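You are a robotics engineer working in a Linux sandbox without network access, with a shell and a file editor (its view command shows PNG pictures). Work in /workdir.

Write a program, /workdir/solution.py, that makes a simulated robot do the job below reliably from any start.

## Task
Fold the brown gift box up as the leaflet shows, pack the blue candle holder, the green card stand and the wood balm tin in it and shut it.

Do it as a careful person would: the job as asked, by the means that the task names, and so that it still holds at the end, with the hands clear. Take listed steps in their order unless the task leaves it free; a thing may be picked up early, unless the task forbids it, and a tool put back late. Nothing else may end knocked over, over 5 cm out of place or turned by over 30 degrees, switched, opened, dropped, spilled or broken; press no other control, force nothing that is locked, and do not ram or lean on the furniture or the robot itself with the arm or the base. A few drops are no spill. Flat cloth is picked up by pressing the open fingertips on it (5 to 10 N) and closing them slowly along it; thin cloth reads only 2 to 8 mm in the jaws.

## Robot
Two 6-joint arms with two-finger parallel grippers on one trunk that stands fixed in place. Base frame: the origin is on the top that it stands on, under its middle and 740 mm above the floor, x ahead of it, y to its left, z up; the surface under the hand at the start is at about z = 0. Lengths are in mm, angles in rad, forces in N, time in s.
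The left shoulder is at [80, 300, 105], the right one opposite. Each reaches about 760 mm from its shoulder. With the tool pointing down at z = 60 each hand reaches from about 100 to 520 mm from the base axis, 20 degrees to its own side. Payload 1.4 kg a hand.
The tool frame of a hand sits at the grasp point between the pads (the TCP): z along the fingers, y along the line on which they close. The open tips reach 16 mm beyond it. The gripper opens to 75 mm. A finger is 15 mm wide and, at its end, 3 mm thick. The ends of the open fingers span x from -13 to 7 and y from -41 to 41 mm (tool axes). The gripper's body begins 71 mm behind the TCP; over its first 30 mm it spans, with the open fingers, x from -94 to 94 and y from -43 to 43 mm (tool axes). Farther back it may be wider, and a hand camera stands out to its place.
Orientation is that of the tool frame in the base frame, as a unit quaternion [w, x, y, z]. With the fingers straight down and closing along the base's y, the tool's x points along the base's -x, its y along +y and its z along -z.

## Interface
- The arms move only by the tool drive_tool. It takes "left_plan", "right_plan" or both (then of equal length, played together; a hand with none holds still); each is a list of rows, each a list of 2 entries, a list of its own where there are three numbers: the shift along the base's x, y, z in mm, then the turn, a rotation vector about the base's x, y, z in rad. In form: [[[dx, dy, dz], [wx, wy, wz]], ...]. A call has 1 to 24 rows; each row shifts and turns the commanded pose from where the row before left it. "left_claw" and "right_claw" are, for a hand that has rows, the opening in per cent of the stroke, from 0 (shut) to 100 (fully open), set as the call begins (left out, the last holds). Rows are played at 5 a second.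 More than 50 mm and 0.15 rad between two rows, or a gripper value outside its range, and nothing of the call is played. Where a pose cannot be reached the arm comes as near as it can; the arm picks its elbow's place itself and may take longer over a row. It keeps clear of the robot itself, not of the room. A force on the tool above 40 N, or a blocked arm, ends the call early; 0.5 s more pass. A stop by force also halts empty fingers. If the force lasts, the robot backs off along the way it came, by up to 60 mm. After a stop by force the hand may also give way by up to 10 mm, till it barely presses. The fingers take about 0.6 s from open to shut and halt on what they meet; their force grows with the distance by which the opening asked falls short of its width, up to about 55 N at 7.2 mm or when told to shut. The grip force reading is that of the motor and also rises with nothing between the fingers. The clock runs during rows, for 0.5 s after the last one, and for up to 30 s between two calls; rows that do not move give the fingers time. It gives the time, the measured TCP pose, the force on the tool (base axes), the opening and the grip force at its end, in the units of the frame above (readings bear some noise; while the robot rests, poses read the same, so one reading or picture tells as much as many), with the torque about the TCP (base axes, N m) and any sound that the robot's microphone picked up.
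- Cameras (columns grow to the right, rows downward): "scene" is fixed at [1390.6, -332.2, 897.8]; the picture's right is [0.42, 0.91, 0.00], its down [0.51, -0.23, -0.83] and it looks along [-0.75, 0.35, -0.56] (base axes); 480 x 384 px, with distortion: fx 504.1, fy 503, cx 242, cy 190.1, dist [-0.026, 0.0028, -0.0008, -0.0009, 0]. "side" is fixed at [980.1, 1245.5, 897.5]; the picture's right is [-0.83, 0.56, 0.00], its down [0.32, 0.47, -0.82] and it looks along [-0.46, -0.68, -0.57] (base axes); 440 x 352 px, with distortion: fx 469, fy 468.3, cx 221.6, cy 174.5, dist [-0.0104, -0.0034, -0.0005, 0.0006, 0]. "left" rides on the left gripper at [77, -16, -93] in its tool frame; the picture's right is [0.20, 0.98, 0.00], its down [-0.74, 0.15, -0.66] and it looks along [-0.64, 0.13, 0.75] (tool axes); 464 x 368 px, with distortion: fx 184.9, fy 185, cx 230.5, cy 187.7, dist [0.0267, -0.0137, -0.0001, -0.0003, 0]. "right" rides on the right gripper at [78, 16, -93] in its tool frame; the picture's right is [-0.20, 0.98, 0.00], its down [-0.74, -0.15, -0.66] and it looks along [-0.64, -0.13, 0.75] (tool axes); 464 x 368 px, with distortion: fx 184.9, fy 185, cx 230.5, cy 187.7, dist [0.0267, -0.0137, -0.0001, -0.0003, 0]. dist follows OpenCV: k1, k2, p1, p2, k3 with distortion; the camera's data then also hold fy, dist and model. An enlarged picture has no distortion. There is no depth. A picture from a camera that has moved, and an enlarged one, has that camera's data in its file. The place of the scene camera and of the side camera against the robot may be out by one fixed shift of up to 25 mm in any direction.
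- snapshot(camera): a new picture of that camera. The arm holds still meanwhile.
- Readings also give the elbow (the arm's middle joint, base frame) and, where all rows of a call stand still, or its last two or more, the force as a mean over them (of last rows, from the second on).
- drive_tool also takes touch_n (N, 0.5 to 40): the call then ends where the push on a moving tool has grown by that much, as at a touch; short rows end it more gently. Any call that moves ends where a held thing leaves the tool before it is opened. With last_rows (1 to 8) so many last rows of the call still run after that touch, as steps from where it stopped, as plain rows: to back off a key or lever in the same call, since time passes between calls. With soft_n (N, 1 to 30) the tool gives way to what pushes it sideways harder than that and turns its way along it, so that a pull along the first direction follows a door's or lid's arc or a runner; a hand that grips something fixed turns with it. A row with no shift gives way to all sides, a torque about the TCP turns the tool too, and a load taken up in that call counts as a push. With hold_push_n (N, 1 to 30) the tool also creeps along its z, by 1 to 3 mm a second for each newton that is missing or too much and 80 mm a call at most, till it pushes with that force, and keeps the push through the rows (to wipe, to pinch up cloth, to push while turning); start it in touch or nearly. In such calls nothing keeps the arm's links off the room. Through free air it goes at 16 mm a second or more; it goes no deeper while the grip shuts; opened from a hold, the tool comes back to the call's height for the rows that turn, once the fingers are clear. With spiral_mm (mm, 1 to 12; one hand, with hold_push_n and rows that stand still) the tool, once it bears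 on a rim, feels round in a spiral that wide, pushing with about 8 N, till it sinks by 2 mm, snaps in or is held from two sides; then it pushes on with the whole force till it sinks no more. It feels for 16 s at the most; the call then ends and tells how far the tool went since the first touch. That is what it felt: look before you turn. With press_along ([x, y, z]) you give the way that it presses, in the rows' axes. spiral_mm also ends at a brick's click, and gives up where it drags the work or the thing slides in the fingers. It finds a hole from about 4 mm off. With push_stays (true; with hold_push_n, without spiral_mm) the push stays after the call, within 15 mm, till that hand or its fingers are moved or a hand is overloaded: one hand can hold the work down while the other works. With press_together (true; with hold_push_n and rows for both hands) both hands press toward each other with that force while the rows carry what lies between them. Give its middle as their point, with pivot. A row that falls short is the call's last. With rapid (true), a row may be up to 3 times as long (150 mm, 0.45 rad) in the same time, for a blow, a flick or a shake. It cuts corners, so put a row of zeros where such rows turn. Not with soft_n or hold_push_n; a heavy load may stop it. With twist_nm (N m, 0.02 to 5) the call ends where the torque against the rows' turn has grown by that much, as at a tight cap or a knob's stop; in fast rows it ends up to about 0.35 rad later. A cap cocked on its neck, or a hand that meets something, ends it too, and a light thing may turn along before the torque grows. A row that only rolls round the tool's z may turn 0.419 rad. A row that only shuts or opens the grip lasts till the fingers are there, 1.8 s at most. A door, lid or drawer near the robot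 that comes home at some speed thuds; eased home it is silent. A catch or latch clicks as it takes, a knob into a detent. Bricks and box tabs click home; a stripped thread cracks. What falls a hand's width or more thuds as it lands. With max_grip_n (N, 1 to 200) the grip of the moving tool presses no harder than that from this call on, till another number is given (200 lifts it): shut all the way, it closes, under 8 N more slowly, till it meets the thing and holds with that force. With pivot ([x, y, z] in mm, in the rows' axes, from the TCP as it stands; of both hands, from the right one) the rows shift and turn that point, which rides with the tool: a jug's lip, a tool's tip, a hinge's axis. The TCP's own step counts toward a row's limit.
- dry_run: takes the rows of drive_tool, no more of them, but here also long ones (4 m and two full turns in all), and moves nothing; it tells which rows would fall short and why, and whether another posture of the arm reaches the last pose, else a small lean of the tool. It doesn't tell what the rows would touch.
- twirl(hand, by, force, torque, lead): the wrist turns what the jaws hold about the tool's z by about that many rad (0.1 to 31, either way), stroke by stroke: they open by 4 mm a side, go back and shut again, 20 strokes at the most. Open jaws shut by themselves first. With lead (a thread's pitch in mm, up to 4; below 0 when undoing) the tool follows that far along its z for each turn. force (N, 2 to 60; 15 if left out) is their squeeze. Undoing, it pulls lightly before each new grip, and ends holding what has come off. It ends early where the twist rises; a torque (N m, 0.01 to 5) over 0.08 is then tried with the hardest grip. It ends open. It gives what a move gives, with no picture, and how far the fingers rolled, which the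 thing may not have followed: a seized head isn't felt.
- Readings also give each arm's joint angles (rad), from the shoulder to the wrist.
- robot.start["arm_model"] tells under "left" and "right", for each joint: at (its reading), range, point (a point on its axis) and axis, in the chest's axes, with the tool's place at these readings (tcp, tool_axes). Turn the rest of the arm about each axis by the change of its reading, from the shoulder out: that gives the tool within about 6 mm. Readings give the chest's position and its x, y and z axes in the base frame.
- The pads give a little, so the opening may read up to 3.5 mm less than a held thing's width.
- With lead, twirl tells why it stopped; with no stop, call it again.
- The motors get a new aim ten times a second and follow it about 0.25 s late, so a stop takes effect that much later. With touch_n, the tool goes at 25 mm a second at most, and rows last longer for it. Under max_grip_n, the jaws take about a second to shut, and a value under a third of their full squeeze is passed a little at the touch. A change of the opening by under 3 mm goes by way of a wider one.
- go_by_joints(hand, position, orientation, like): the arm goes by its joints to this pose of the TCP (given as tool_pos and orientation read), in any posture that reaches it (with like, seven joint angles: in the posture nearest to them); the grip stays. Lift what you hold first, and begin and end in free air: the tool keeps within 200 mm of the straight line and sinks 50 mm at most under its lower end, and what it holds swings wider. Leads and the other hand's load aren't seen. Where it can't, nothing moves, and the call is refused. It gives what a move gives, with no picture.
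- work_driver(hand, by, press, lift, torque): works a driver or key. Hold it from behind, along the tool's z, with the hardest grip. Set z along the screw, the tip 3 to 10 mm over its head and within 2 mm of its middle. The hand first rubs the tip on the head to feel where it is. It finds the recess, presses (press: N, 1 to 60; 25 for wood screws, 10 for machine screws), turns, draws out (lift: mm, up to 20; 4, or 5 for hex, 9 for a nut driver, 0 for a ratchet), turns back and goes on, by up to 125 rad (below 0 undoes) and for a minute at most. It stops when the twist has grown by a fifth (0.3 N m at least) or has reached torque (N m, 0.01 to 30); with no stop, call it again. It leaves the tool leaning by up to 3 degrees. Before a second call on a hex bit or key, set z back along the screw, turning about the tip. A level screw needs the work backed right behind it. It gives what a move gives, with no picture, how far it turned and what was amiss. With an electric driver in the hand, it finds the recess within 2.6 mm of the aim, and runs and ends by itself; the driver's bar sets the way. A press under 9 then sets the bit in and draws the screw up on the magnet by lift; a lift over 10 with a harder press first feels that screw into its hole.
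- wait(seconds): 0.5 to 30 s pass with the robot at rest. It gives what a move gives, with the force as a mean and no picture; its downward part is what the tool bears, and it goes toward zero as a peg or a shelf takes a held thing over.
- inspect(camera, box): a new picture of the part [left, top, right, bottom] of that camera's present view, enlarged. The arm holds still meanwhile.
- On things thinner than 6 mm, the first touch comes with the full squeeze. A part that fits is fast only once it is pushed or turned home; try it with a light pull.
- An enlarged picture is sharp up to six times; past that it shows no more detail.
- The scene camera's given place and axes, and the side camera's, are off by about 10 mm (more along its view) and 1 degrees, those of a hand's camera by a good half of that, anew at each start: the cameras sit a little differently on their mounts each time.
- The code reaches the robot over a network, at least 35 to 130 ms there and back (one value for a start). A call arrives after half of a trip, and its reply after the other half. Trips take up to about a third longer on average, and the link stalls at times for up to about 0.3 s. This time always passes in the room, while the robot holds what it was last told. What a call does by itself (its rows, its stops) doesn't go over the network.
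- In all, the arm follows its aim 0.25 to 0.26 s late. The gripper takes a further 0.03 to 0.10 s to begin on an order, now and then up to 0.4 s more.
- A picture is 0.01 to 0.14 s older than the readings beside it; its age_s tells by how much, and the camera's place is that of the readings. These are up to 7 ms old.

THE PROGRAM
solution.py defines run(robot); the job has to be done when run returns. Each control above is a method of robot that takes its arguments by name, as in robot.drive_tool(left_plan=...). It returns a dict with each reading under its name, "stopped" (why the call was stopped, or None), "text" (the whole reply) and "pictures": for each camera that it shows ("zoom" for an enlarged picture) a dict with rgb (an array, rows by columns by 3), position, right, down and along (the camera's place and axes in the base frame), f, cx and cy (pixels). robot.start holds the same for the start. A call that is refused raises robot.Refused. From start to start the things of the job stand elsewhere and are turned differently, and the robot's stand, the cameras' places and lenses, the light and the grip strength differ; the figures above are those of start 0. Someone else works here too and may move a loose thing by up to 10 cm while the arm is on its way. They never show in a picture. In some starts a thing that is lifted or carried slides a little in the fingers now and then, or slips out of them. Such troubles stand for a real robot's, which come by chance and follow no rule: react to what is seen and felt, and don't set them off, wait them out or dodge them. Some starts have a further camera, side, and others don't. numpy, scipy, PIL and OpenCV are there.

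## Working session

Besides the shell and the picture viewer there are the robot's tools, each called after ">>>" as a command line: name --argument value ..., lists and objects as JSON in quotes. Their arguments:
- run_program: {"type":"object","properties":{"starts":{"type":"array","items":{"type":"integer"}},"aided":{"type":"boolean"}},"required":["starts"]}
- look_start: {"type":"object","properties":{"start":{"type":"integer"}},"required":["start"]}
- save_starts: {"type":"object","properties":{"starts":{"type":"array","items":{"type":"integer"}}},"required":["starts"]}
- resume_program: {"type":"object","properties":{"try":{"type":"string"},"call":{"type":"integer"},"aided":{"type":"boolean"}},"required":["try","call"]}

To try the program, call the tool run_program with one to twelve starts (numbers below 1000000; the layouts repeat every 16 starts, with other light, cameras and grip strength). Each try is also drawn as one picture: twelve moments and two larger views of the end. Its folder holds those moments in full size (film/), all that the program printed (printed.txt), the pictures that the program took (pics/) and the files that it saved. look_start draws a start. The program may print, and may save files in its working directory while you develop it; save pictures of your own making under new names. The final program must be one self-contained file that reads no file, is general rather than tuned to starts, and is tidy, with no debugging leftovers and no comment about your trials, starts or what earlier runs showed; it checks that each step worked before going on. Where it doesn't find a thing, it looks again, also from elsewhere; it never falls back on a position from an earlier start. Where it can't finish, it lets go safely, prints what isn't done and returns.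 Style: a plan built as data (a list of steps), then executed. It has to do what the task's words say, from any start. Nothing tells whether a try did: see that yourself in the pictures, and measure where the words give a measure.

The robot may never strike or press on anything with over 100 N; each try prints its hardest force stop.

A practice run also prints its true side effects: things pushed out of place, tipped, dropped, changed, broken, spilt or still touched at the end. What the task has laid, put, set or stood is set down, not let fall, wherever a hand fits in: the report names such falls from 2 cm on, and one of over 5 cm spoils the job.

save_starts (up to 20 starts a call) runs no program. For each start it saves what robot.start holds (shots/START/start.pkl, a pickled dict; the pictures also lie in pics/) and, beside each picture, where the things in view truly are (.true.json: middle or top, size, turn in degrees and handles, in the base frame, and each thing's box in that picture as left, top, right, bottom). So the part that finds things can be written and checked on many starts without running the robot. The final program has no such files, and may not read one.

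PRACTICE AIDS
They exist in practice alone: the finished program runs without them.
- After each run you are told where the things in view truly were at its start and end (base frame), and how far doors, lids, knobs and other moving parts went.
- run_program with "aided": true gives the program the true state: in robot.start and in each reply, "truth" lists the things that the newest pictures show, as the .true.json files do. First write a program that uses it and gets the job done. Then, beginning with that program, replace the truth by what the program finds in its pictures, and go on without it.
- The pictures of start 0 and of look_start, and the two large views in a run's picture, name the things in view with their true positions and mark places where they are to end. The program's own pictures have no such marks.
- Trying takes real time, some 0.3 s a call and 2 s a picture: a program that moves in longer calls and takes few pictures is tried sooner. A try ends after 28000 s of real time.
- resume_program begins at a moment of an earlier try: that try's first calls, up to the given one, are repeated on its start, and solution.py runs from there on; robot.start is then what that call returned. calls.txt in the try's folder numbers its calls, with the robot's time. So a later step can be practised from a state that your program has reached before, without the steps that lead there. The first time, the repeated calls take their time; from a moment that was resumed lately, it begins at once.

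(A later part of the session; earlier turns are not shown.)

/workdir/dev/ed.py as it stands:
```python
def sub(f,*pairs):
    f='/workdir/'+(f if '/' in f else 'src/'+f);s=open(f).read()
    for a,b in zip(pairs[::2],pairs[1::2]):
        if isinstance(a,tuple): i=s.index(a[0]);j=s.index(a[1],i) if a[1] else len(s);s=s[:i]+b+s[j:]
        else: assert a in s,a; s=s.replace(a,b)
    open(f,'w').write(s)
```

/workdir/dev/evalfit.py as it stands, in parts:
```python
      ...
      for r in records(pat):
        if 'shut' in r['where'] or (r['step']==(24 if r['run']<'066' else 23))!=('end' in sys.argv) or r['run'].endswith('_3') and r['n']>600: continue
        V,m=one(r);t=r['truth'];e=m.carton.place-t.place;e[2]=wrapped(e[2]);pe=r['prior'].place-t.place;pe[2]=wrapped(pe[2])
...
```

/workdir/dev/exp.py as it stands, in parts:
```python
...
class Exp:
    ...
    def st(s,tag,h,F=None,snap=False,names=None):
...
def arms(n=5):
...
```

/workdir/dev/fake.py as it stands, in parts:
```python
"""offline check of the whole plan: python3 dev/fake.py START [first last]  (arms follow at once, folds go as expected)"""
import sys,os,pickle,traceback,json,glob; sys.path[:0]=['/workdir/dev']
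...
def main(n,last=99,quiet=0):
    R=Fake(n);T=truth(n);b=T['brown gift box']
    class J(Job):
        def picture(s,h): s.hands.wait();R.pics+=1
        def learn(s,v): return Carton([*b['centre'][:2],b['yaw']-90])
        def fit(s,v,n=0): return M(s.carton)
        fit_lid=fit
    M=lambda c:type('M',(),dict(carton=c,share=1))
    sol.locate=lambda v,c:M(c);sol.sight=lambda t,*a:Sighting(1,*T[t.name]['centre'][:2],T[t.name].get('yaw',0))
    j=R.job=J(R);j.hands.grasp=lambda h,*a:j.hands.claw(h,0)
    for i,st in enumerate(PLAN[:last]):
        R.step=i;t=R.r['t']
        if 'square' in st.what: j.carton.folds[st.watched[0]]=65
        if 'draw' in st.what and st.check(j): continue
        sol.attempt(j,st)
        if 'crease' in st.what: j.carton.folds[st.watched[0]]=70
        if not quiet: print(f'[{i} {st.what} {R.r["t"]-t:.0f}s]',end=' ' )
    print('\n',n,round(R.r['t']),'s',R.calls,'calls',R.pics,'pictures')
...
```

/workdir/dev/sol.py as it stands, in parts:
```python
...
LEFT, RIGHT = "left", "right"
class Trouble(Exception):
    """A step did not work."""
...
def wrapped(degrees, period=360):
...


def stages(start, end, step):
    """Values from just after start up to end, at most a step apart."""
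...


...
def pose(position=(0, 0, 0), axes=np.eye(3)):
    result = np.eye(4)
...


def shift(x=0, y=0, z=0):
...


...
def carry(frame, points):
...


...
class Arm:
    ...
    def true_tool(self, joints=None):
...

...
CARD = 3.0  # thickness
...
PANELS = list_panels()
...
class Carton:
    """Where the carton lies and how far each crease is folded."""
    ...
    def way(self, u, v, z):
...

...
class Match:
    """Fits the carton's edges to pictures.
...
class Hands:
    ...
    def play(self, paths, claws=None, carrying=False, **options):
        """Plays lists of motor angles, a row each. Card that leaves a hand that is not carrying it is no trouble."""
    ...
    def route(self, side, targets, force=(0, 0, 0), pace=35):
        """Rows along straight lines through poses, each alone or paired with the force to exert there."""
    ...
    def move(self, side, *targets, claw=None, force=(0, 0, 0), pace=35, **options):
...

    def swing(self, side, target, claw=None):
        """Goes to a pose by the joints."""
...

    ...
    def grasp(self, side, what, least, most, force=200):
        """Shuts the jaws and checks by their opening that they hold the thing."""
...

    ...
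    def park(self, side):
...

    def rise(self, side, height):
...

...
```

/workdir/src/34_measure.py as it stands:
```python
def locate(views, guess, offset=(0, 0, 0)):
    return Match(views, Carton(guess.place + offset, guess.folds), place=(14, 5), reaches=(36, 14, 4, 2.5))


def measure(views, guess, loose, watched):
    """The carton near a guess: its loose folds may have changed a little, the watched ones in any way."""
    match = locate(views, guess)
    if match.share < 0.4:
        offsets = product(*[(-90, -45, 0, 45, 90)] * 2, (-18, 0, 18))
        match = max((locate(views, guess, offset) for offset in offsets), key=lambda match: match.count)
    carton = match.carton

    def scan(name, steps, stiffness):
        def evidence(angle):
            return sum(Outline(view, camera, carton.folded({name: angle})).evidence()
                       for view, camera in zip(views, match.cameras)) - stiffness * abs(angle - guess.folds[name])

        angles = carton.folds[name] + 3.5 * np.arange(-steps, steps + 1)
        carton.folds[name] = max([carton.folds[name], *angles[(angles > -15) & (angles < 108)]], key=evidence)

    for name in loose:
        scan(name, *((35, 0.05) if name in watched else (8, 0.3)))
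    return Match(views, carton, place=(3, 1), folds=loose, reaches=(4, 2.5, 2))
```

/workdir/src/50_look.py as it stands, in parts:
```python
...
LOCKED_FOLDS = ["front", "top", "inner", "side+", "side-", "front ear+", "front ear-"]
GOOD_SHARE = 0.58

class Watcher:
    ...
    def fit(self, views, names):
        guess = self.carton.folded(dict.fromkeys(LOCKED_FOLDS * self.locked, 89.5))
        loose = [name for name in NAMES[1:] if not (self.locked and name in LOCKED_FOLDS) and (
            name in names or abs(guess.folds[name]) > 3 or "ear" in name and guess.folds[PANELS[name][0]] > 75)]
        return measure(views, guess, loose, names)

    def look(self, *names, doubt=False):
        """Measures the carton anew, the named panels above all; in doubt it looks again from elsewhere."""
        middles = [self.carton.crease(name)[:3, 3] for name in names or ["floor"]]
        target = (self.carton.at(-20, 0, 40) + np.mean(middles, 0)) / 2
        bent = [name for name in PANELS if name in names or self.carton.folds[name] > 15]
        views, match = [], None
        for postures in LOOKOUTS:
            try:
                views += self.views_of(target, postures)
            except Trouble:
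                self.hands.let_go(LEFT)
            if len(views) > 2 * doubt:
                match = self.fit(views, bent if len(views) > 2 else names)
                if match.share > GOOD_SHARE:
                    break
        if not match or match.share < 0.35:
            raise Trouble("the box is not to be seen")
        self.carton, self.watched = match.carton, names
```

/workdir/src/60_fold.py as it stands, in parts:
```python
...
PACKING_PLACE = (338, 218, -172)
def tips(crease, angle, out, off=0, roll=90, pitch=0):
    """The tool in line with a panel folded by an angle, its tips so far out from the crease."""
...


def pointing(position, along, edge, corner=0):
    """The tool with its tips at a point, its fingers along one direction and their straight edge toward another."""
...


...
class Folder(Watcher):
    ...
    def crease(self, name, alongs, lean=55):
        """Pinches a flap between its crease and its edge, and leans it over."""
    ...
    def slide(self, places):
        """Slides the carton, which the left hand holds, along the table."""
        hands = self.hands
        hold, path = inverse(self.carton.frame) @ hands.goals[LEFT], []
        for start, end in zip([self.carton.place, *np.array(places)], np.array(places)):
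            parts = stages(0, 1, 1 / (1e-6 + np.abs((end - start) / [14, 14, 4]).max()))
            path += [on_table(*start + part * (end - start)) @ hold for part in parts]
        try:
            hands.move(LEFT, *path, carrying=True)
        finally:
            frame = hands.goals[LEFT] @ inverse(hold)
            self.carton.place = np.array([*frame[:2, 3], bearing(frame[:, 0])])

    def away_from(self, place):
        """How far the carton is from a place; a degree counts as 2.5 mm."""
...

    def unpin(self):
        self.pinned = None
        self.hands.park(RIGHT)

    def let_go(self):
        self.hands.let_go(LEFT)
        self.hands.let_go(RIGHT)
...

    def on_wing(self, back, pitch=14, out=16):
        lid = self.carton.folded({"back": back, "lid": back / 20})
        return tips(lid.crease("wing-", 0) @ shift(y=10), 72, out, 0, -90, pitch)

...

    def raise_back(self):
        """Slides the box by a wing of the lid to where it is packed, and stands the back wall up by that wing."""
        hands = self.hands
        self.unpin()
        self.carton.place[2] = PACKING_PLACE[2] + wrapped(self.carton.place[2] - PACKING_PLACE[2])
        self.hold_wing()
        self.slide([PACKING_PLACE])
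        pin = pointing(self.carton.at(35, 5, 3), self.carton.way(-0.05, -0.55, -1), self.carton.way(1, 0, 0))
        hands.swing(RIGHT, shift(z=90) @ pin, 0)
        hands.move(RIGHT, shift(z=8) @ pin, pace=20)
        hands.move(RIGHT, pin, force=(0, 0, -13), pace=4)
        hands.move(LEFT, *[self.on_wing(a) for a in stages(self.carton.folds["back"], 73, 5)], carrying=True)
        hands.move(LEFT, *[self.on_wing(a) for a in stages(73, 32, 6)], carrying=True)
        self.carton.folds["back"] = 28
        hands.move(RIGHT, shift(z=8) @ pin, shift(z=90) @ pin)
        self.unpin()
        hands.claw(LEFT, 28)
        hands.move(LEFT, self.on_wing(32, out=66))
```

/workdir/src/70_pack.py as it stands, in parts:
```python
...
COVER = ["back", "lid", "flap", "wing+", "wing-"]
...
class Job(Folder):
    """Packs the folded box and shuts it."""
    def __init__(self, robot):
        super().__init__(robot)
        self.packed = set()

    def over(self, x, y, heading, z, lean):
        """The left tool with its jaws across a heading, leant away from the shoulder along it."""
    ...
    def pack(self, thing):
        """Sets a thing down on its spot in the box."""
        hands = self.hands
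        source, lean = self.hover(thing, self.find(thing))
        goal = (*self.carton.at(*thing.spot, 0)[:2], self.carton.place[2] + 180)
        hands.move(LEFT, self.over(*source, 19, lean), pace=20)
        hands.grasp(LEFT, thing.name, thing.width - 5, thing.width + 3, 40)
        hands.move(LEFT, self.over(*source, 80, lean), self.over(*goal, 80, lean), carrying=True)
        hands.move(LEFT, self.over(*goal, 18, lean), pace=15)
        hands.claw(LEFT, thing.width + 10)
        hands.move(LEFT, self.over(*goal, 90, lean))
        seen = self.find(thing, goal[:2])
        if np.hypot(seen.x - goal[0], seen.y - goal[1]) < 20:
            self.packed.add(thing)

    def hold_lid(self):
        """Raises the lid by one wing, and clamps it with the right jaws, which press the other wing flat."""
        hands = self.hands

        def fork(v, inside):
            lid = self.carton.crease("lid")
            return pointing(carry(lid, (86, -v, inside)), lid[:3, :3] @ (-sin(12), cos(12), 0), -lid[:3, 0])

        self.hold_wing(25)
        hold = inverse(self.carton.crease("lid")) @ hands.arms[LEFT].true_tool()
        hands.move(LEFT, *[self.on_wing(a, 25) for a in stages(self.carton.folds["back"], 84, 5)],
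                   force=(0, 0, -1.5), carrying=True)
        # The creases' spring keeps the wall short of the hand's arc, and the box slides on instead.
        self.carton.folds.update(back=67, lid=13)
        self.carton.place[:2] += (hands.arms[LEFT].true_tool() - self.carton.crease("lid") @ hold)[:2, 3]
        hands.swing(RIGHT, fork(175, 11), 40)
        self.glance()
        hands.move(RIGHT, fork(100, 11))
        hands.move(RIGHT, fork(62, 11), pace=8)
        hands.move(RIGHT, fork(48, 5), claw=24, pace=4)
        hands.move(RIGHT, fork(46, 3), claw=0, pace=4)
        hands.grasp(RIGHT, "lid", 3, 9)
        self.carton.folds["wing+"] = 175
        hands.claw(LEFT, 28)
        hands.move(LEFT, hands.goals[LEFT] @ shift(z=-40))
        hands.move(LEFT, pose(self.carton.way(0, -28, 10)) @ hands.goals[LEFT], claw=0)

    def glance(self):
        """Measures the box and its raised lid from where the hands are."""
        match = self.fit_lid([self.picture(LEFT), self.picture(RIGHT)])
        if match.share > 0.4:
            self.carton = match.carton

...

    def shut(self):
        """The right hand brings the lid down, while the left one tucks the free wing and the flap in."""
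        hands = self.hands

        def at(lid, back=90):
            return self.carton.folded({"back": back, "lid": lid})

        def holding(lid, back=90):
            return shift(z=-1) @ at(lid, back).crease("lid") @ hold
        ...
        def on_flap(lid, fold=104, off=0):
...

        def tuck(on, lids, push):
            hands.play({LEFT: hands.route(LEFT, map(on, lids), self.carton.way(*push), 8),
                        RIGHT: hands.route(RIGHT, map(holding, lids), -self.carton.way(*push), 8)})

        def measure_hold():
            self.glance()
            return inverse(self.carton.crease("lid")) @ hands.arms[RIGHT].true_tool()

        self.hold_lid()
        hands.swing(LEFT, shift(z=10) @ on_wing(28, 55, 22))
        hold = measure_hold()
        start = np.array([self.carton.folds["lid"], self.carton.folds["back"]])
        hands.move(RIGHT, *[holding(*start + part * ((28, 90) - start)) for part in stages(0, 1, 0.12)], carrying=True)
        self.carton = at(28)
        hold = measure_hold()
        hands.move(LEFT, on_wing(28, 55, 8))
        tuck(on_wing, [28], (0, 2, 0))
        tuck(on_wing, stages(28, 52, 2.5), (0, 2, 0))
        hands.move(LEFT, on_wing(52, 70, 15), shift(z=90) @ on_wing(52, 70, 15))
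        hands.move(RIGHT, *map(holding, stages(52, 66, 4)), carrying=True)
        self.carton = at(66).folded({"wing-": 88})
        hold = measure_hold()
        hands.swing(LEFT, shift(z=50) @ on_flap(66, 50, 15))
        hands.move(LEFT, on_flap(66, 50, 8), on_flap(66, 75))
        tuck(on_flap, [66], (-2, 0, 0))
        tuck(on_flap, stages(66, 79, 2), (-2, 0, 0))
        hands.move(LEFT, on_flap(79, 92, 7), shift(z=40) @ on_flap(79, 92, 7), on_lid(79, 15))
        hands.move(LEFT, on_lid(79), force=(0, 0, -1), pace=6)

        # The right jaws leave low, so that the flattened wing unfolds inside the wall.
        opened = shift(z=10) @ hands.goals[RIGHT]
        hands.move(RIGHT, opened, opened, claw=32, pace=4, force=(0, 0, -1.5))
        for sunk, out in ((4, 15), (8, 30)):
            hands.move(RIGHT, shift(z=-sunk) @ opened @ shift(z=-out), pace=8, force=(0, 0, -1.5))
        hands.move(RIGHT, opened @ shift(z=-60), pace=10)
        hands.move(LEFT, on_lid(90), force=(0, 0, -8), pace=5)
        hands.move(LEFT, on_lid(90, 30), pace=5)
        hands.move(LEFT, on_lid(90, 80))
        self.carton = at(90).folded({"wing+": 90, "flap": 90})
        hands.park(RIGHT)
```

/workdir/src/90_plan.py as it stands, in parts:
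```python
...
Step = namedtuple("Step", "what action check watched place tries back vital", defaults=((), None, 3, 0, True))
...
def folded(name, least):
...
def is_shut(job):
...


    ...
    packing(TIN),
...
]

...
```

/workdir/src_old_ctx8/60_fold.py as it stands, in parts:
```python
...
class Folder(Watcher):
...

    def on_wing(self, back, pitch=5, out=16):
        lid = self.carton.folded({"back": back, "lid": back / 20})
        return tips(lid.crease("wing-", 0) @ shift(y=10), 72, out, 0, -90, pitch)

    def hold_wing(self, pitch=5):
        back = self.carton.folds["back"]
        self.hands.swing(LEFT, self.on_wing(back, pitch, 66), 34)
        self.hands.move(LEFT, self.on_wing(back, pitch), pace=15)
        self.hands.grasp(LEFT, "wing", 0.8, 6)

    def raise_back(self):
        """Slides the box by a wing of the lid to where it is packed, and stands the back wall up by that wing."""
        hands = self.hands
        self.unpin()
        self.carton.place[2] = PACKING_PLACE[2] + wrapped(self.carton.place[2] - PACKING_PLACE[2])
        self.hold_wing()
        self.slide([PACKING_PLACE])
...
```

```bash
cd /workdir; sort -k2 -n /tmp/mem.txt | tail -1; ./e | grep -vE "ERR [-0-9 ]+ \{'flap': -?[0-9]+\}$"
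```

```text
23:38:41 2168 0.93
== runs/067_start112 steps: 0 1x3 2 3x4 4 5 6 7 8 9 11 13 14 15 16x2 17x3 18x3 19 20 21 22 23 
  !! 113 crease:955 (left hand):  40 N 
  !! 203 crease:955 (left hand):  40 N 
  !! 233 crease:955 (left hand):  40 N 
  !! 663 crease:962 (left hand):  40 N 
  share 912 0.57 365 
23 shut n919 | 301 222 -180 back=90 flap=90 lid=91 w+=103 w-=88 ERR -1 -1 -0 {'flap': 8, 'w-': -7}
DONE
real 1748 cpu 80
== runs/067_start113 steps: 0 1x2 2 3x2 4 5 6 7 8 9 11 13 14 15 16x2 17x3 18x3 19 20 21 22 23 
  > shut the lid, wings and flap inside: the right hand missed the lid
LEFT UNDONE shut the lid, wings and flap inside
real 1577 cpu 66
== runs/067_start114 steps: 0 1x2 2 3x3 4 5 6 7 8 9 11 13x2 14 15 16x2 17x3 18x2 19 20 21 22 23 
  !! 155 crease:955 (left hand):  40 N 
  !! 428 bring:1013 unpin:1042 right hand : row 2 (row 2: the arm would meet the other arm; sho
  > square the second back ear: right hand out of reach
  glance 805 0.65 225  ERR 5 -4 0 {'w+': 7, 'w-': -7}
  glance 823 0.58 329  ERR 1 -1 0 {'w+': 7}
  glance 832 0.66 292  ERR 1 -1 1 {'w+': 7}
23 shut n855 | 290 213 179 back=90 flap=89 lid=91 w+=103 w-=88 ERR -2 -2 0 {'w+': -10}
DONE
real 1618 cpu 67
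== runs/067_start118 steps: 0 1x2 2 3x2 4 5 6 7 8 9 11 13x2 14 15 16x2 17x2 18x2 19 20 21 22 23 
  !! 400 bring:1013 unpin:1042 right hand : row 2 (row 2: the arm would meet the other arm; sho
  > square the second back ear: right hand out of reach
  !! 566 crease:962 (left hand):  42 N 
  sight 690 blue candle holder 1 302 -35 14 0.66 0 -2
  sight 752 wood balm tin 1 472 -27 14 0.76 15 -5
  sight 755 wood balm tin 1 472 -27 14 0.78 6 2
  glance 792 0.68 249  ERR 0 -1 1 {'w-': -9}
  > shut the lid, wings and flap inside: the right hand missed the lid
LEFT UNDONE shut the lid, wings and flap inside
real 1569 cpu 70
== runs/067_start120 steps: 0 1x2 2 3x2 4 5 6 7 8 9 11 13 14 15 16x3 17x3 18x3 19 20 21 22 23 
  !! 467 crease:955 (left hand):  40 N 
  !! 826 shut:1386 (left hand):  55 N 
  share 851 0.51 605  ERR -1 -1 0 {'lid': 27, 'flap': -40, 'be+': -13, 'w+': -19}
  share 858 0.45 696  ERR -1 -1 -0 {'lid': 18, 'flap': -26, 'be+': -14}
23 shut n858 | 321 241 -179 back=86 be+=89 be-=89 flap=89 inner=86 lid=79 top=94 w+=106 w-=88 ERR -1 -1 -0 {'lid': 18, 'flap': -26, 'be+': -14}
DONE
real 1716 cpu 148
== runs/067_start121 steps: 0 1x2 2 3x2 4 5 6 7 8 9 11 13x2 14 15 16x2 17x2 18x3 19 20 21x2 22 23 
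5 stand n234 | 382 321 -105 be+=-11 fe+=-11 s+=87 ERR -3 -1 1 {'fe+': 8}
6 turn n257 | 381 322 -104 be+=82 ERR -3 -1 1 {'fe+': 8}
  !! 402 bring:1013 unpin:1042 right hand : row 3 (row 3: the arm would meet the other arm; sho
  > square the second back ear: right hand out of reach
  > pack the green card stand: the left hand missed the green card stand
  sight 796 wood balm tin 1 499 0 14 0.77 9 -2
  glance 833 0.66 262  ERR 3 -1 1 {'w+': 7}
  share 883 0.58 335  ERR -1 -2 1 {'w+': -10}
23 shut n890 | 309 215 -180 back=90 flap=90 lid=91 w+=103 w-=88 ERR -0 -2 1 {'flap': 7, 'be+': -10, 'be-': -15, 'w-': -7}
DONE
real 1678 cpu 77
== runs/067_start124 steps: 0 1x2 2 3x2 4 5 6 7 8 9 11 13 14 15 16x2 17x3 18x3 19 20 21 22 23 
5 stand n234 | 378 320 -101 be+=-12 fe+=-12 s+=87 ERR -0 -0 0 {'fe+': 7}
11 roll n397 | 377 337 -99 be+=72 be-=76 front=90 fe+=90 fe-=90 inner=90 s+=90 s-=89 top=89 ERR 0 -0 -0 {'be-': 13}
  !! 509 crease:955 (left hand):  40 N 
  sight 670 blue candle holder 1 312 -13 14 0.66 -3 -1
23 shut n820 | 315 214 -179 back=90 flap=90 lid=90 w+=103 w-=88 ERR -1 -2 0 {'w+': -8, 'w-': 20}
DONE
real 1622 cpu 63
== runs/067_start125 steps: 0 1x3 2 3x2 4 5 6 7 8 9 11 13 14 15 16x2 17x2 18x3 19 20 21 22 23 
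  !! 113 crease:955 (left hand):  40 N 
  !! 165 bring:1017 release_wall:984 left hand : row 1 (row 1: the arm can't take that pose from this
  > turn the front to the right hand: left hand out of reach
5 stand n290 | 376 326 -104 be+=-12 fe+=-12 s+=87 ERR -3 -3 0 {'fe+': 8}
23 shut n857 | 314 218 -180 back=90 flap=90 lid=91 w+=103 w-=88 ERR -2 -1 -0 {'w+': -10, 'w-': 20}
DONE
real 1639 cpu 73
== runs/067_start126 steps: 0 1x3 2 3x2 4 5 6 7 8 9 11 13x2 14 15 16x3 17x3 18x2 19 20 21 22 23 
  !! 95 crease:955 (left hand):  40 N 
  !! 429 bring:1013 unpin:1042 right hand : row 2 (row 2: the arm would meet the other arm; sho
  > square the second back ear: right hand out of reach
  !! 533 crease:955 (left hand):  40 N 
  share 886 0.46 274  ERR -2 -3 1 {'w+': -8, 'w-': -7}
  share 893 0.53 571  ERR -2 -2 0 {'flap': 9, 'w-': -7}
  share 900 0.54 776  ERR -2 -2 0 {'flap': 11, 'w-': -7}
23 shut n900 | 297 219 -180 back=90 flap=90 lid=90 w+=103 w-=88 ERR -2 -2 0 {'flap': 11, 'w-': -7}
DONE
real 1660 cpu 82
```

```bash
cd /workdir; cp dev/sol.py sol_067.py
for s in 113 118 124; do n=$(grep -m1 "hold_lid" runs/067_start$s/trace.txt | cut -d' ' -f1); ./f 067_start$s $((n+2)) $((n+13)) | sed 's/ :13[56][0-9] / /'; done; ./f 067_start120 811 827; ./f 067_start121 739 748; for s in 112 114 120 121 124 125 126; do grep -E "shut:137[67]" runs/067_start$s/trace.txt | sed -E 's/^[0-9]+ [0-9]+ shut//' | tr '\n' ' '; echo; done
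```

```text
752 :1300 L -0 1 1 F -4 -0 2 o2 | 316 218 -172 back=16 lid=2 w-=73
753 :1304 L 2 -0 -4 F -3 -1 2 o2 | 302 214 -172 t1 back=62 lid=15
754 :1308 R -0 2 0 F 4 0 0 o40 | 302 214 -172 t1 
759 :1310 R 3 2 1 F 3 1 0 o40 | 302 214 -172 t1 
760 :1311 R -1 4 -2 F 3 10 -0 o40 | 301 222 -168 t1 back=55 lid=22 w+=88 w-=75
761 :1312 R -3 7 -4 F 3 12 -0 o25 | 302 224 -164 t3 back=44 lid=32 w+=91 w-=73
762 :1313 R -0 3 -2 F 3 5 -0 o0 | 306 218 -164 t3 back=47 lid=30 w+=126 w-=70
763 :1314 R -0 2 -2 F 4 5 0 o0 | 307 218 -164 t3 

786 :1300 L -1 -0 0 F 4 -0 -0 o2 | 327 207 -172 w-=72
787 :1304 L 2 -1 -5 F -2 -0 2 o2 | 320 203 -172 back=64 lid=18
788 :1308 R -1 -0 -2 F 4 -1 0 o40 | 320 203 -172 
793 :1310 R 3 1 1 F 6 2 -1 o40 | 320 203 -172 
794 :1311 R -3 5 -2 F 4 9 1 o40 | 320 209 -168 back=57 lid=24 w+=86
795 :1312 R -5 8 -3 F 3 11 -0 o39 | 322 215 -166 t1 back=53 lid=28 w+=89
796 :1313 R -5 8 -3 F 6 11 1 o39 | 322 216 -165 t1 
797 :1314 R -5 8 -3 F 3 12 1 o39 | 322 216 -165 t1 

763 :1300 L 0 -1 0 F -0 1 0 o2 | 327 215 -171 w-=72
764 :1304 L 2 0 -5 F -0 -0 2 o2 | 321 211 -171 back=67 lid=14
765 :1308 R 1 -1 1 F -1 -0 1 o40 | 321 210 -171 
770 :1310 R 3 -1 2 F 2 1 0 o40 | 321 210 -171 w+=72
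771 :1311 R 0 3 1 F 3 5 0 o40 | 321 211 -171 w+=120
772 :1312 R 2 12 2 F -4 1 2 o27 | 320 217 -171 w+=129 w-=75 STOP 4 
773 :1312 L 1 -6 -5 F -3 -2 2 o2 R 2 1 0 F 2 3 0 o22 | 321 220 -171 w+=142
774 :1313 R 1 2 -1 F 0 5 1 o6 | 318 223 -173 w+=172 w-=77

811 :1370 R 2 -1 0 F -1 -0 3 o3 | 320 241 -178 lid=62
816 :1373 L 1 1 0 F -0 0 1 o0 | 320 241 -178 
817 :1374 L 0 -0 1 F 2 0 2 o0 | 320 240 -178 flap=85
818 :1375 :1352 L 4 -2 0 F 2 1 0 o0 R -2 -0 2 F -1 0 2 o3 | 324 240 -179 t1 flap=92 lid=67
819 :1376 :1352 L 5 -2 1 F 3 -1 4 o0 R -4 0 13 F -1 2 6 o4 | 328 241 -180 t4 flap=89 lid=79
820 :1377 L -0 1 1 F 1 1 -2 o0 | 324 243 -179 t5 
821 :1378 L -5 -0 7 F 3 2 17 o0 | 324 240 -180 t3 
822 :1382 R 0 0 -2 F -1 -1 -0 o32 | 321 240 -179 be+=89 w+=130 w-=88
823 :1384 R 1 -1 -1 F -1 -2 0 o32 | 321 240 -179 w+=120
824 :1384 R -0 1 -11 F -1 -2 -2 o32 | 321 240 -179 w+=116
825 :1385 R -2 -1 -4 F -1 -2 -1 o32 | 321 240 -179 w+=113
826 :1386 L -13 -2 31 F 3 0 13 o0 | 321 240 -179 inner=86 top=94 w+=108 STOP 6 
827 :1045 :781 L 3 -0 -4 F 1 -1 -1 o0 | 321 241 -179 

739 :1048 :771 L -0 0 -0 F -2 -2 1 o75 R -0 -0 0 F -0 0 -2 o75 | 323 211 -173 
740 :1050 :1042 R 1 -2 0 F -3 1 1 o75 | 323 211 -173 
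741 :1050 :1042 L -0 1 -1 F -2 -2 2 o75 R 1 -1 -1 F -0 1 -1 o75 | 323 211 -173 

:1376 tuck:1352 L 1 -2 1 F 1 0 1 o0 R -1 -0 1 F -3 2 3 o5 | 305 238 -175 flap=100 lid=80 :1377 L 0 -1 -1 F 1 0 -1 o0 | 301 239 -174 flap=95 
:1376 tuck:1352 L 1 -0 1 F 1 1 -0 o0 R -0 -0 1 F -2 0 0 o5 | 290 227 -175 flap=112 lid=78 :1377 L 2 -0 -1 F 0 -1 -3 o0 | 289 227 -175 flap=96 
:1376 tuck:1352 L 5 -2 1 F 3 -1 4 o0 R -4 0 13 F -1 2 6 o4 | 328 241 -180 t4 flap=89 lid=79 :1377 L -0 1 1 F 1 1 -2 o0 | 324 243 -179 t5  
:1376 tuck:1352 L 1 -1 0 F 2 -0 1 o0 R -0 0 1 F -2 -1 2 o5 | 312 226 -175 flap=98 lid=80 :1377 L -1 0 -1 F 1 -2 -1 o0 | 309 227 -174 flap=96 
:1376 tuck:1352 L 2 -1 1 F 2 -0 1 o0 R -0 0 1 F -3 -1 1 o5 | 318 226 -174 lid=79 :1377 L -3 2 0 F 0 -1 -2 o0 | 315 226 -174  
:1376 tuck:1352 L 1 1 1 F 1 -1 2 o0 R 0 2 1 F -4 -1 2 o5 | 316 229 -176 t1 flap=108 lid=76 :1377 L 0 -0 -1 F 1 -1 -2 o0 | 314 229 -176 t1 flap=97 
:1376 tuck:1352 L 2 -1 1 F 2 -0 1 o0 R -1 1 1 F -3 -1 2 o5 | 300 231 -175 flap=105 lid=81 :1377 L 0 1 -0 F -0 1 0 o0 | 296 232 -174 flap=94 
```

```bash
cd /workdir; ./f 067_start120 780 810 | sed 's/ :13[56][0-9] / /'; grep -n "missed the green" runs/067_start121/trace.txt | cut -c1-8;  ./f 067_start121 722 733; for s in 066_start{100,106,107,111} 067_start{112,113,114,118,120,121,124,125,126}; do echo -n "$s "; grep -E "hold_lid" runs/$s/trace.txt | sed -n '4,7p' | sed -E 's/.*\| [-0-9]+ [-0-9]+ [-0-9]+//' | tr '\n' '|'; grep -oE "w\+=[0-9]+" runs/$s/out.txt | tail -2 | head -1; done
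```

```text
780 :1300 L -0 -2 0 F 5 1 -1 o35 | 325 211 -173 
781 :1300 L 0 -1 1 F 1 0 1 o35 | 325 211 -173 
782 :1300 L 0 1 1 F 4 0 0 o2 | 322 217 -175 w-=73
783 :1304 L 2 1 -4 F -3 1 1 o2 | 313 214 -174 t1 back=66 lid=15
784 :1308 R 1 1 1 F 3 -0 -0 o40 | 313 214 -175 t1 
789 :1310 R 1 1 1 F 1 1 0 o40 | 313 214 -175 t1 w+=65
790 :1311 R 1 3 0 F 2 6 1 o40 | 313 216 -175 w+=114 w-=75
791 :1312 R 1 4 0 F 4 7 0 o24 | 313 223 -173 back=64 w+=127 w-=77
792 :1313 R 2 4 -0 F 4 7 0 o4 | 311 230 -176 back=66 w+=172 w-=80
793 :1314 R 2 4 -0 F 4 8 1 o4 | 311 230 -176 
794 :1316 L 2 -4 -5 F 2 -1 -2 o28 | 310 233 -176 w-=75
795 :1317 L -1 -1 -0 F -1 -1 -1 o28 | 308 235 -176 lid=12 w-=71
796 :1318 L 0 -0 1 F 1 1 -1 o0 | 308 235 -176 w-=65
797 L -1 1 1 F 3 1 -2 o0 | 309 236 -176 
802 R -9 0 6 F -3 0 1 o4 | 326 245 178 t3 back=90 lid=24 w-=59
807 L 3 1 -1 F 2 1 -0 o0 | 320 242 179 t2 lid=26 w-=51
808 :1352 L -2 -1 -0 F -1 -5 0 o0 R 5 -1 -2 F -0 -0 1 o3 | 316 243 -179 t1 lid=24 w-=92
809 :1352 L 1 -0 0 F -1 -1 1 o0 R 2 -2 -0 F 0 1 2 o3 | 320 241 -179 t1 lid=48 w-=94
810 L 2 0 -2 F 1 1 -1 o0 | 320 241 -179 t1 w-=86

523:#   
722 :1280 :1255 L -0 -1 -1 F -1 1 0 o75 | 323 211 -173 
725 :1280 :1269 L -1 -0 2 F 4 -4 -1 o75 | 323 211 -173 
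728 :1280 :1272 L -0 -1 -2 F -3 3 -0 o75 | 323 211 -173 
729 :1282 L 2 -1 13 F -2 -2 22 o75 | 323 211 -173 
730 :1283 :757 L 4 -0 4 F -1 1 8 o18 | 323 211 -173 
731 :1045 :781 L 1 -1 -2 F -1 -0 -2 o18 | 323 211 -173 
732 :1045 :782 L -0 -0 -2 F -2 1 -1 o40 | 323 211 -173 
733 :1045 :783 L -1 -0 -2 F -0 0 -2 o40 | 323 211 -173 

066_start100  t1 back=70 lid=12| t1 | w+=69| w+=119|w+=61
066_start106  t1 back=66 lid=14| t1 | t1 w+=68| t1 w+=116|w+=63
066_start107  back=68 lid=12| | w+=68| w+=122|w+=64
066_start111  t2 back=65 lid=13| t2 | t2 w+=69| t1 w+=120|w+=66
067_start112  t1 back=69 lid=13| t1 | t1 w+=64| t1 w+=114|w+=62
067_start113  t1 back=62 lid=15| t1 | t1 | t1 back=55 lid=22 w+=88 w-=75|w+=62
067_start114  t1 back=64 lid=14| t1 | t1 w+=69| t1 w+=121|w+=64
067_start118  back=64 lid=18| | | back=57 lid=24 w+=86|w+=63
067_start120  t1 back=66 lid=15| t1 | t1 w+=65| w+=114 w-=75|w+=62
067_start121  t1 back=67 lid=14| t1 | w+=69| w+=118 w-=74|w+=63
067_start124  back=67 lid=14| | w+=72| w+=120|w+=64
067_start125  t1 back=64 lid=14| t1 | t1 w+=67| t1 w+=120|w+=60
067_start126  t1 back=64 lid=16| t1 | w+=67| w+=118|w+=62
```

```bash
cd /workdir; for d in runs/067*; do grep -E "^18 " $d/out.txt | grep -oE "flap=[0-9]+" | tr '\n' ' '; echo -n "| "; done; python3 - <<'E'
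import sys; sys.path.insert(0,'dev')
from ed import sub
sub('34_measure.py',("def locate","    carton = match.carton"),'''def locate(views, guess, offset=(0, 0, 0)):
    """The carton's place, and the slant of its lid once that is off the table."""
    return Match(views, Carton(guess.place + offset, guess.folds), place=(14, 5),
                 folds=LONG_FOLDS * int(guess.folds["back"] > 3), reaches=(36, 14, 4, 2.5))


def measure(views, guesses, loose, watched):
    """The carton near the best of some guesses; loose folds may differ a little, watched ones in any way."""
    def best(offsets):
        return max((locate(views, *start) for start in product(guesses, offsets)),
                   key=lambda match: match.count * match.share)

    match = best([(0, 0, 0)])
    if match.share < 0.45:
        match = best(product((-35, 0, 35), (-35, 0, 35), (-15, 0, 15)))
    if match.share < 0.4:
        match = best(product(*[(-90, -45, 0, 45, 90)] * 2, (-20, 0, 20)))
    guess = match.guess
''',"    for name in loose:\n        scan(","    for name in loose:\n        if name not in LONG_FOLDS:\n            scan(","def locate",'LONG_FOLDS = ("back", "lid")\n\n\ndef locate')
sub('50_look.py',"        return measure(views, guess, loose, names)","""        slants = LID_SLANTS if "lid" in names else []
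        return measure(views, [guess] + [guess.folded(dict(zip(LONG_FOLDS, s))) for s in slants], loose, names)""",
"GOOD_SHARE = 0.58","LID_SLANTS = [(22, 2), (36, 5), (80, 52), (84, 65), (86, 78), (90, 90)]  # how the back wall and the lid may rest\nGOOD_SHARE = 0.53",
"""        bent = [name for name in PANELS if name in names or self.carton.folds[name] > 15]""","""        bent = [*names, *(name for name, angle in self.carton.folds.items() if angle > 15)]""")
sub('60_fold.py',"""    def unpin(self):
        self.pinned = None
""","""    def unpin(self):
        was_on_wall, self.pinned = self.pinned and self.carton.folds["front"] > 75, None
        if was_on_wall:
            tool = self.hands.goals[RIGHT]
            self.hands.move(RIGHT, shift(z=10) @ tool, pose(self.carton.way(130, 0, 25)) @ tool)
""",("    def on_wing(self","    def raise_back"),'''    def on_wing(self, back, pitch=5, out=16):
        folds = self.carton.folds
        lid = self.carton.folded({"back": back, "lid": folds["lid"] + (back - folds["back"]) / 20})
        return tips(lid.crease("wing-", 0) @ shift(y=10), 72, out, 0, -90, pitch)

    def hold_wing(self, pitch=5):
        """Takes the lid by a wing, and slides the box to where it is packed and shut."""
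        back = self.carton.folds["back"]
        self.hands.swing(LEFT, self.on_wing(back, pitch, 66), 40)
        self.hands.move(LEFT, self.on_wing(back, pitch), pace=15)
        self.hands.grasp(LEFT, "wing", 0.8, 6)
        if self.away_from(PACKING_PLACE) > 24:
            self.carton.place[2] = PACKING_PLACE[2] + wrapped(self.carton.place[2] - PACKING_PLACE[2])
            self.slide([PACKING_PLACE])

''',("""        \"\"\"Slides the box by a wing""","        pin = pointing"),'''        """Stands the back wall up by a wing of the lid, while the right hand holds the floor down."""
        hands = self.hands
        self.unpin()
        self.hold_wing()
''','self.carton.folds["back"] = 28\n','','''        hands.move(LEFT, self.on_wing(32, out=66))
''','''        hands.move(LEFT, self.on_wing(32, out=66))
        self.carton.folds["back"] = 21
''',"carrying=True)\n                hands.move(RIGHT, shift(z=8) @ pin, shift","carrying=True)\n        hands.move(RIGHT, shift(z=8) @ pin, shift")
sub('70_pack.py',"fork(175, 11)","fork(175, 4)","""        hands.move(RIGHT, fork(100, 11))
        hands.move(RIGHT, fork(62, 11), pace=8)
""","""        hands.move(RIGHT, fork(104, 3))
        hands.move(RIGHT, fork(88, 4), fork(74, 9), fork(60, 9), pace=8)
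""","        self.packed = set()\n","        self.packed = set()\n        self.flush = False\n",
"""        hands.move(LEFT, self.over(*source, 19, lean), pace=20)
""","""        hands.move(LEFT, self.over(*source, 19, lean), pace=15)
        if (hands.arms[LEFT].true_tool() - hands.goals[LEFT])[2, 3] > 7:
            raise Trouble(f"a finger has come down on the {thing.name}")
""",
("    def shut(self)","        def tuck("),'''    def on_flap(self, lid, fold=116, off=0):
        flap = self.carton.folded({"lid": lid}).crease("flap", fold)
        return pointing(carry(flap, (22, 28, -CARD / 2 - off)),
                        self.carton.way(-0.45, 0, -1), self.carton.way(0, -1, 0)) @ shift(y=3)

    def on_lid(self, lid, off=0):
        return pointing(carry(self.carton.folded({"back": 90}).crease("lid", lid), (135, 25, -CARD / 2 - off)),
                        self.carton.way(-0.2, 0, -1), self.carton.way(0, -1, 0))

    def touch_lid(self):
        """Takes the left fingertips from the tucked flap onto the lid."""
        clear = self.on_flap(79, 92, 7)
        self.hands.move(LEFT, clear, shift(z=40) @ clear, self.on_lid(79, 15))
        self.hands.move(LEFT, self.on_lid(79), force=(0, 0, -1), pace=6)
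        self.carton.folds.update(lid=79, flap=90)

    def press_lid(self):
        """Presses the lid down for as long as it gives way."""
        hands = self.hands
        for lid in (83, 87, 90):
            hands.move(LEFT, self.on_lid(lid), force=(0, 0, -3 if lid < 90 else -8), pace=5)
            if (hands.arms[LEFT].true_tool() - hands.goals[LEFT])[2, 3] > 4:
                break
        else:
            self.flush = True
            self.carton.folds.update(back=90, lid=90)
        hands.move(LEFT, shift(z=30) @ hands.goals[LEFT], pace=5)
        hands.rise(LEFT, 140)
        hands.park(RIGHT)

    def shut(self):
        """The right hand brings the lid down, while the left one tucks the free wing and the flap in."""
        hands = self.hands

        def at(lid, back=90):
            return self.carton.folded({"back": back, "lid": lid})

        def holding(lid, back=90):
            return shift(z=-1) @ at(lid, back).crease("lid") @ hold

        def on_wing(lid, fold=108, off=0):
            return pointing(carry(at(lid).crease("wing-", fold), (30, -10, -CARD / 2 - off)),
                            self.carton.way(-0.3, 0.4, -1), self.carton.way(0, 1, 0), 5)

''',
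("        self.hold_lid()\n",""),'''        self.hold_lid()
        hands.swing(LEFT, shift(z=10) @ on_wing(24, 55, 22))
        hold = measure_hold()
        start = np.array([self.carton.folds["lid"], self.carton.folds["back"]])
        hands.move(RIGHT, *[holding(*start + part * ((24, 90) - start)) for part in stages(0, 1, 0.12)], carrying=True)
        self.carton = at(24)
        hold = measure_hold()
        hands.move(LEFT, on_wing(24, 55, 8))
        tuck(on_wing, [24], (0, 2, 0))
        tuck(on_wing, stages(24, 52, 2.5), (0, 2, 0))
        hands.move(LEFT, on_wing(52, 70, 15), shift(z=90) @ on_wing(52, 70, 15))
        hands.move(RIGHT, *map(holding, stages(52, 64, 4)), carrying=True)
        self.carton = at(64).folded({"wing-": 88})
        hold = measure_hold()
        self.carton = at(64).folded({"wing+": 104})
        hands.swing(LEFT, shift(z=50) @ self.on_flap(64, 45, 15))
        hands.move(LEFT, self.on_flap(64, 45, 8), self.on_flap(64, 75))
        tuck(self.on_flap, [64], (-2.5, 0, 0))
        tuck(self.on_flap, stages(64, 79, 2), (-2.5, 0, 0))
        self.touch_lid()

        # The right jaws leave low, so that the flattened wing unfolds inside the wall.
        opened = shift(z=10) @ hands.goals[RIGHT]
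        hands.move(RIGHT, opened, opened, claw=32, pace=4, force=(0, 0, -1.5))
        for sunk, out in ((4, 15), (8, 30)):
            hands.move(RIGHT, shift(z=-sunk) @ opened @ shift(z=-out), pace=8, force=(0, 0, -1.5))
        hands.move(RIGHT, opened @ shift(z=-60), pace=10)
        self.press_lid()

    def tuck_flap(self):
        """Shuts a lid that stands ajar: the right hand steadies it near its hinge while the left one tucks the flap."""
        hands, start = self.hands, min(76, self.carton.folds["lid"])

        def steadying(lid, off=0):
            return pointing(carry(self.carton.crease("lid", lid), (22, -50, -CARD / 2 - off)),
                            self.carton.way(0.1, -1, -0.8), self.carton.way(0, 0, -1), 5)

        hands.swing(LEFT, shift(z=50) @ self.on_flap(start, 60, 12), 0)
        hands.swing(RIGHT, steadying(start, 50), 0)
        hands.move(LEFT, self.on_flap(start, 60, 6), self.on_flap(start, 85))
        hands.move(RIGHT, steadying(start, 8))
        hands.move(RIGHT, steadying(start), force=(0, 0, -6), pace=4)
        hands.move(LEFT, self.on_flap(start), force=self.carton.way(-3.5, 0, 0), pace=4)
        hands.play({LEFT: hands.route(LEFT, map(self.on_flap, stages(start, 80, 2)), self.carton.way(-2.5, 0, 0), 8),
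                    RIGHT: hands.route(RIGHT, map(steadying, stages(start, 80, 2)), (0, 0, -7), 8)})
        self.touch_lid()
        hands.move(RIGHT, steadying(80, 50))
        self.press_lid()


''')
sub('90_plan.py','''    return all(job.carton.folds[name] > (85 if name in ("back", "lid") else 40) for name in COVER)''','''    return job.flush and all(job.carton.folds[name] > (85 if name in LONG_FOLDS else 40) for name in COVER)''',
'''    Step("shut the lid, wings and flap inside", Job.shut, is_shut, COVER, tries=1),
''','''    Step("bring the lid down, wings and flap inside", Job.shut, folded("lid", 45), COVER, tries=4),
    Step("press the lid shut", Job.tuck_flap, is_shut, COVER, back=1),
''')
sub('dev/evalfit.py',"(r['step']==(24 if r['run']<'066' else 23))","(r['step']>=(24 if r['run']<'066' else 23))")
sub('dev/fake.py',"        if 'draw' in st.what and st.check(j): continue\n","        if 'lid shut' in st.what: j.carton.folds.update(back=84,lid=65)\n")
E
python3 dev/build.py; cd dev; (python3 fake.py 4 99 1 | grep -E "^(13|19|2)|rror|File" > /tmp/a.txt;python3 evalfit.py '067*12[06]' end >>/tmp/a.txt  )&  python3 evalfit.py '067*11[238],066*107' end > /tmp/b.txt; wait; cat /tmp/a.txt /tmp/b.txt | grep -v "[0-9] flap:[0-9>/]*$" | cut -c1-130
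```

```text
flap=13 flap=42 flap=70 | flap=14 flap=40 flap=68 | flap=27 flap=76 | flap=23 flap=81 | flap=13 flap=41 flap=68 | flap=14 flap=39 flap=70 | flap=21 flap=45 flap=67 | flap=13 flap=40 flap=68 | flap=22 flap=73 | 13 sweep_ear:1137 swing:762 left room 2 z 90 [ 83.  90. -27.]
19 raise_back:1240 hold_wing:1234 slide:1009 left room -10 z 31 [77. 72. -4.]
19 raise_back:1245 near {'side-/stalk': 3}
23 shut:1404 hold_lid:1323 hold_wing:1229 swing:762 left room -88 z 115 [ 81.  74. -12.]
23 shut:1404 hold_lid:1323 hold_wing:1230 left room -21 z 71 [ 82.  74. -10.]
23 shut:1404 hold_lid:1323 hold_wing:1231 claw:765 left room -21 z 71 [ 82.  74. -10.]
23 shut:1413 tuck:1397 near {'flap/body': -14, 'wing-/column': 3, 'wing-/body': -2}
23 shut:1414 near {'flap/body': 2, 'wing-/body': 6}
23 shut:1415 low 13
23 shut:1427 low 9
23 shut:1429 low 12
23 shut:1429 low 9
23 shut:1430 low 11
24 tuck_flap:1442 swing:762 right room -106 z 120 [ 57.  47. -47.]
067_120 851 23 [-0.6 -1.8 -0. ] pr -0 -3 1 0.68 771 be+:91>101/89 w+:170>92/106
067_120 858 23 [-0.6 -1.6 -0. ] pr -0 -3 1 0.68 956 be+:91>101/89 w+:170>92/106
067_126 886 23 [-2.1 -1.8  0.3] pr -1 10 6 0.49 309 w+:90>95/103 w-:88>109/88
067_126 893 23 [-2.1 -0.4  0.3] pr -1 10 6 0.61 643 flap:90>72/90 w+:90>84/103
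067_126 900 23 [-1.4 -1.9  0.5] pr -1 10 6 0.54 805 w+:90>84/103 w-:88>81/88
7 11.54464476449149
[[ -2.1  -2.1  -1.4  -0.6  -0.6]
 [ -1.9  -1.8  -1.6  -0.8  -0.4]
 [ -0.4  -0.2   0.3   0.5   0.6]
 [ 49.3  52.1  67.5  76.5  77.1]
 [-19.8 -19.7 -13.8   4.3  17.5]]
067_112 912 23 [-2.1 -1.5 -0.4] pr -1 15 6 0.59 373 w+:90>97/103 w-:87>81/88
067_112 919 23 [-1.8 -0.3 -0.5] pr -1 15 6 0.57 712 be+:91>80/90 w+:90>97/103
066_107 801 23 [-1.3  0.4 -0. ] pr -17 28 20 0.59 262 w+:170>170/104
066_107 808 23 [-0.8  0.6 -0. ] pr -17 28 20 0.60 344 w+:170>86/104
066_107 815 23 [-1.1  2.1 -1. ] pr -17 28 20 0.41 211 lid:65>53/61 flap:64>51/73 w+:170>170/104 w-:88>95/87
11 10.079517537897283
[[ -2.4  -2.3  -1.5  -0.7  -0.5]
 [ -1.4  -1.2  -0.3   0.6   1.8]
 [ -0.9  -0.5  -0.    0.8   0.9]
 [ 44.3  57.5  74.6  77.4  81.5]
 [-16.9 -10.1  -5.8   3.8  53.2]]
```

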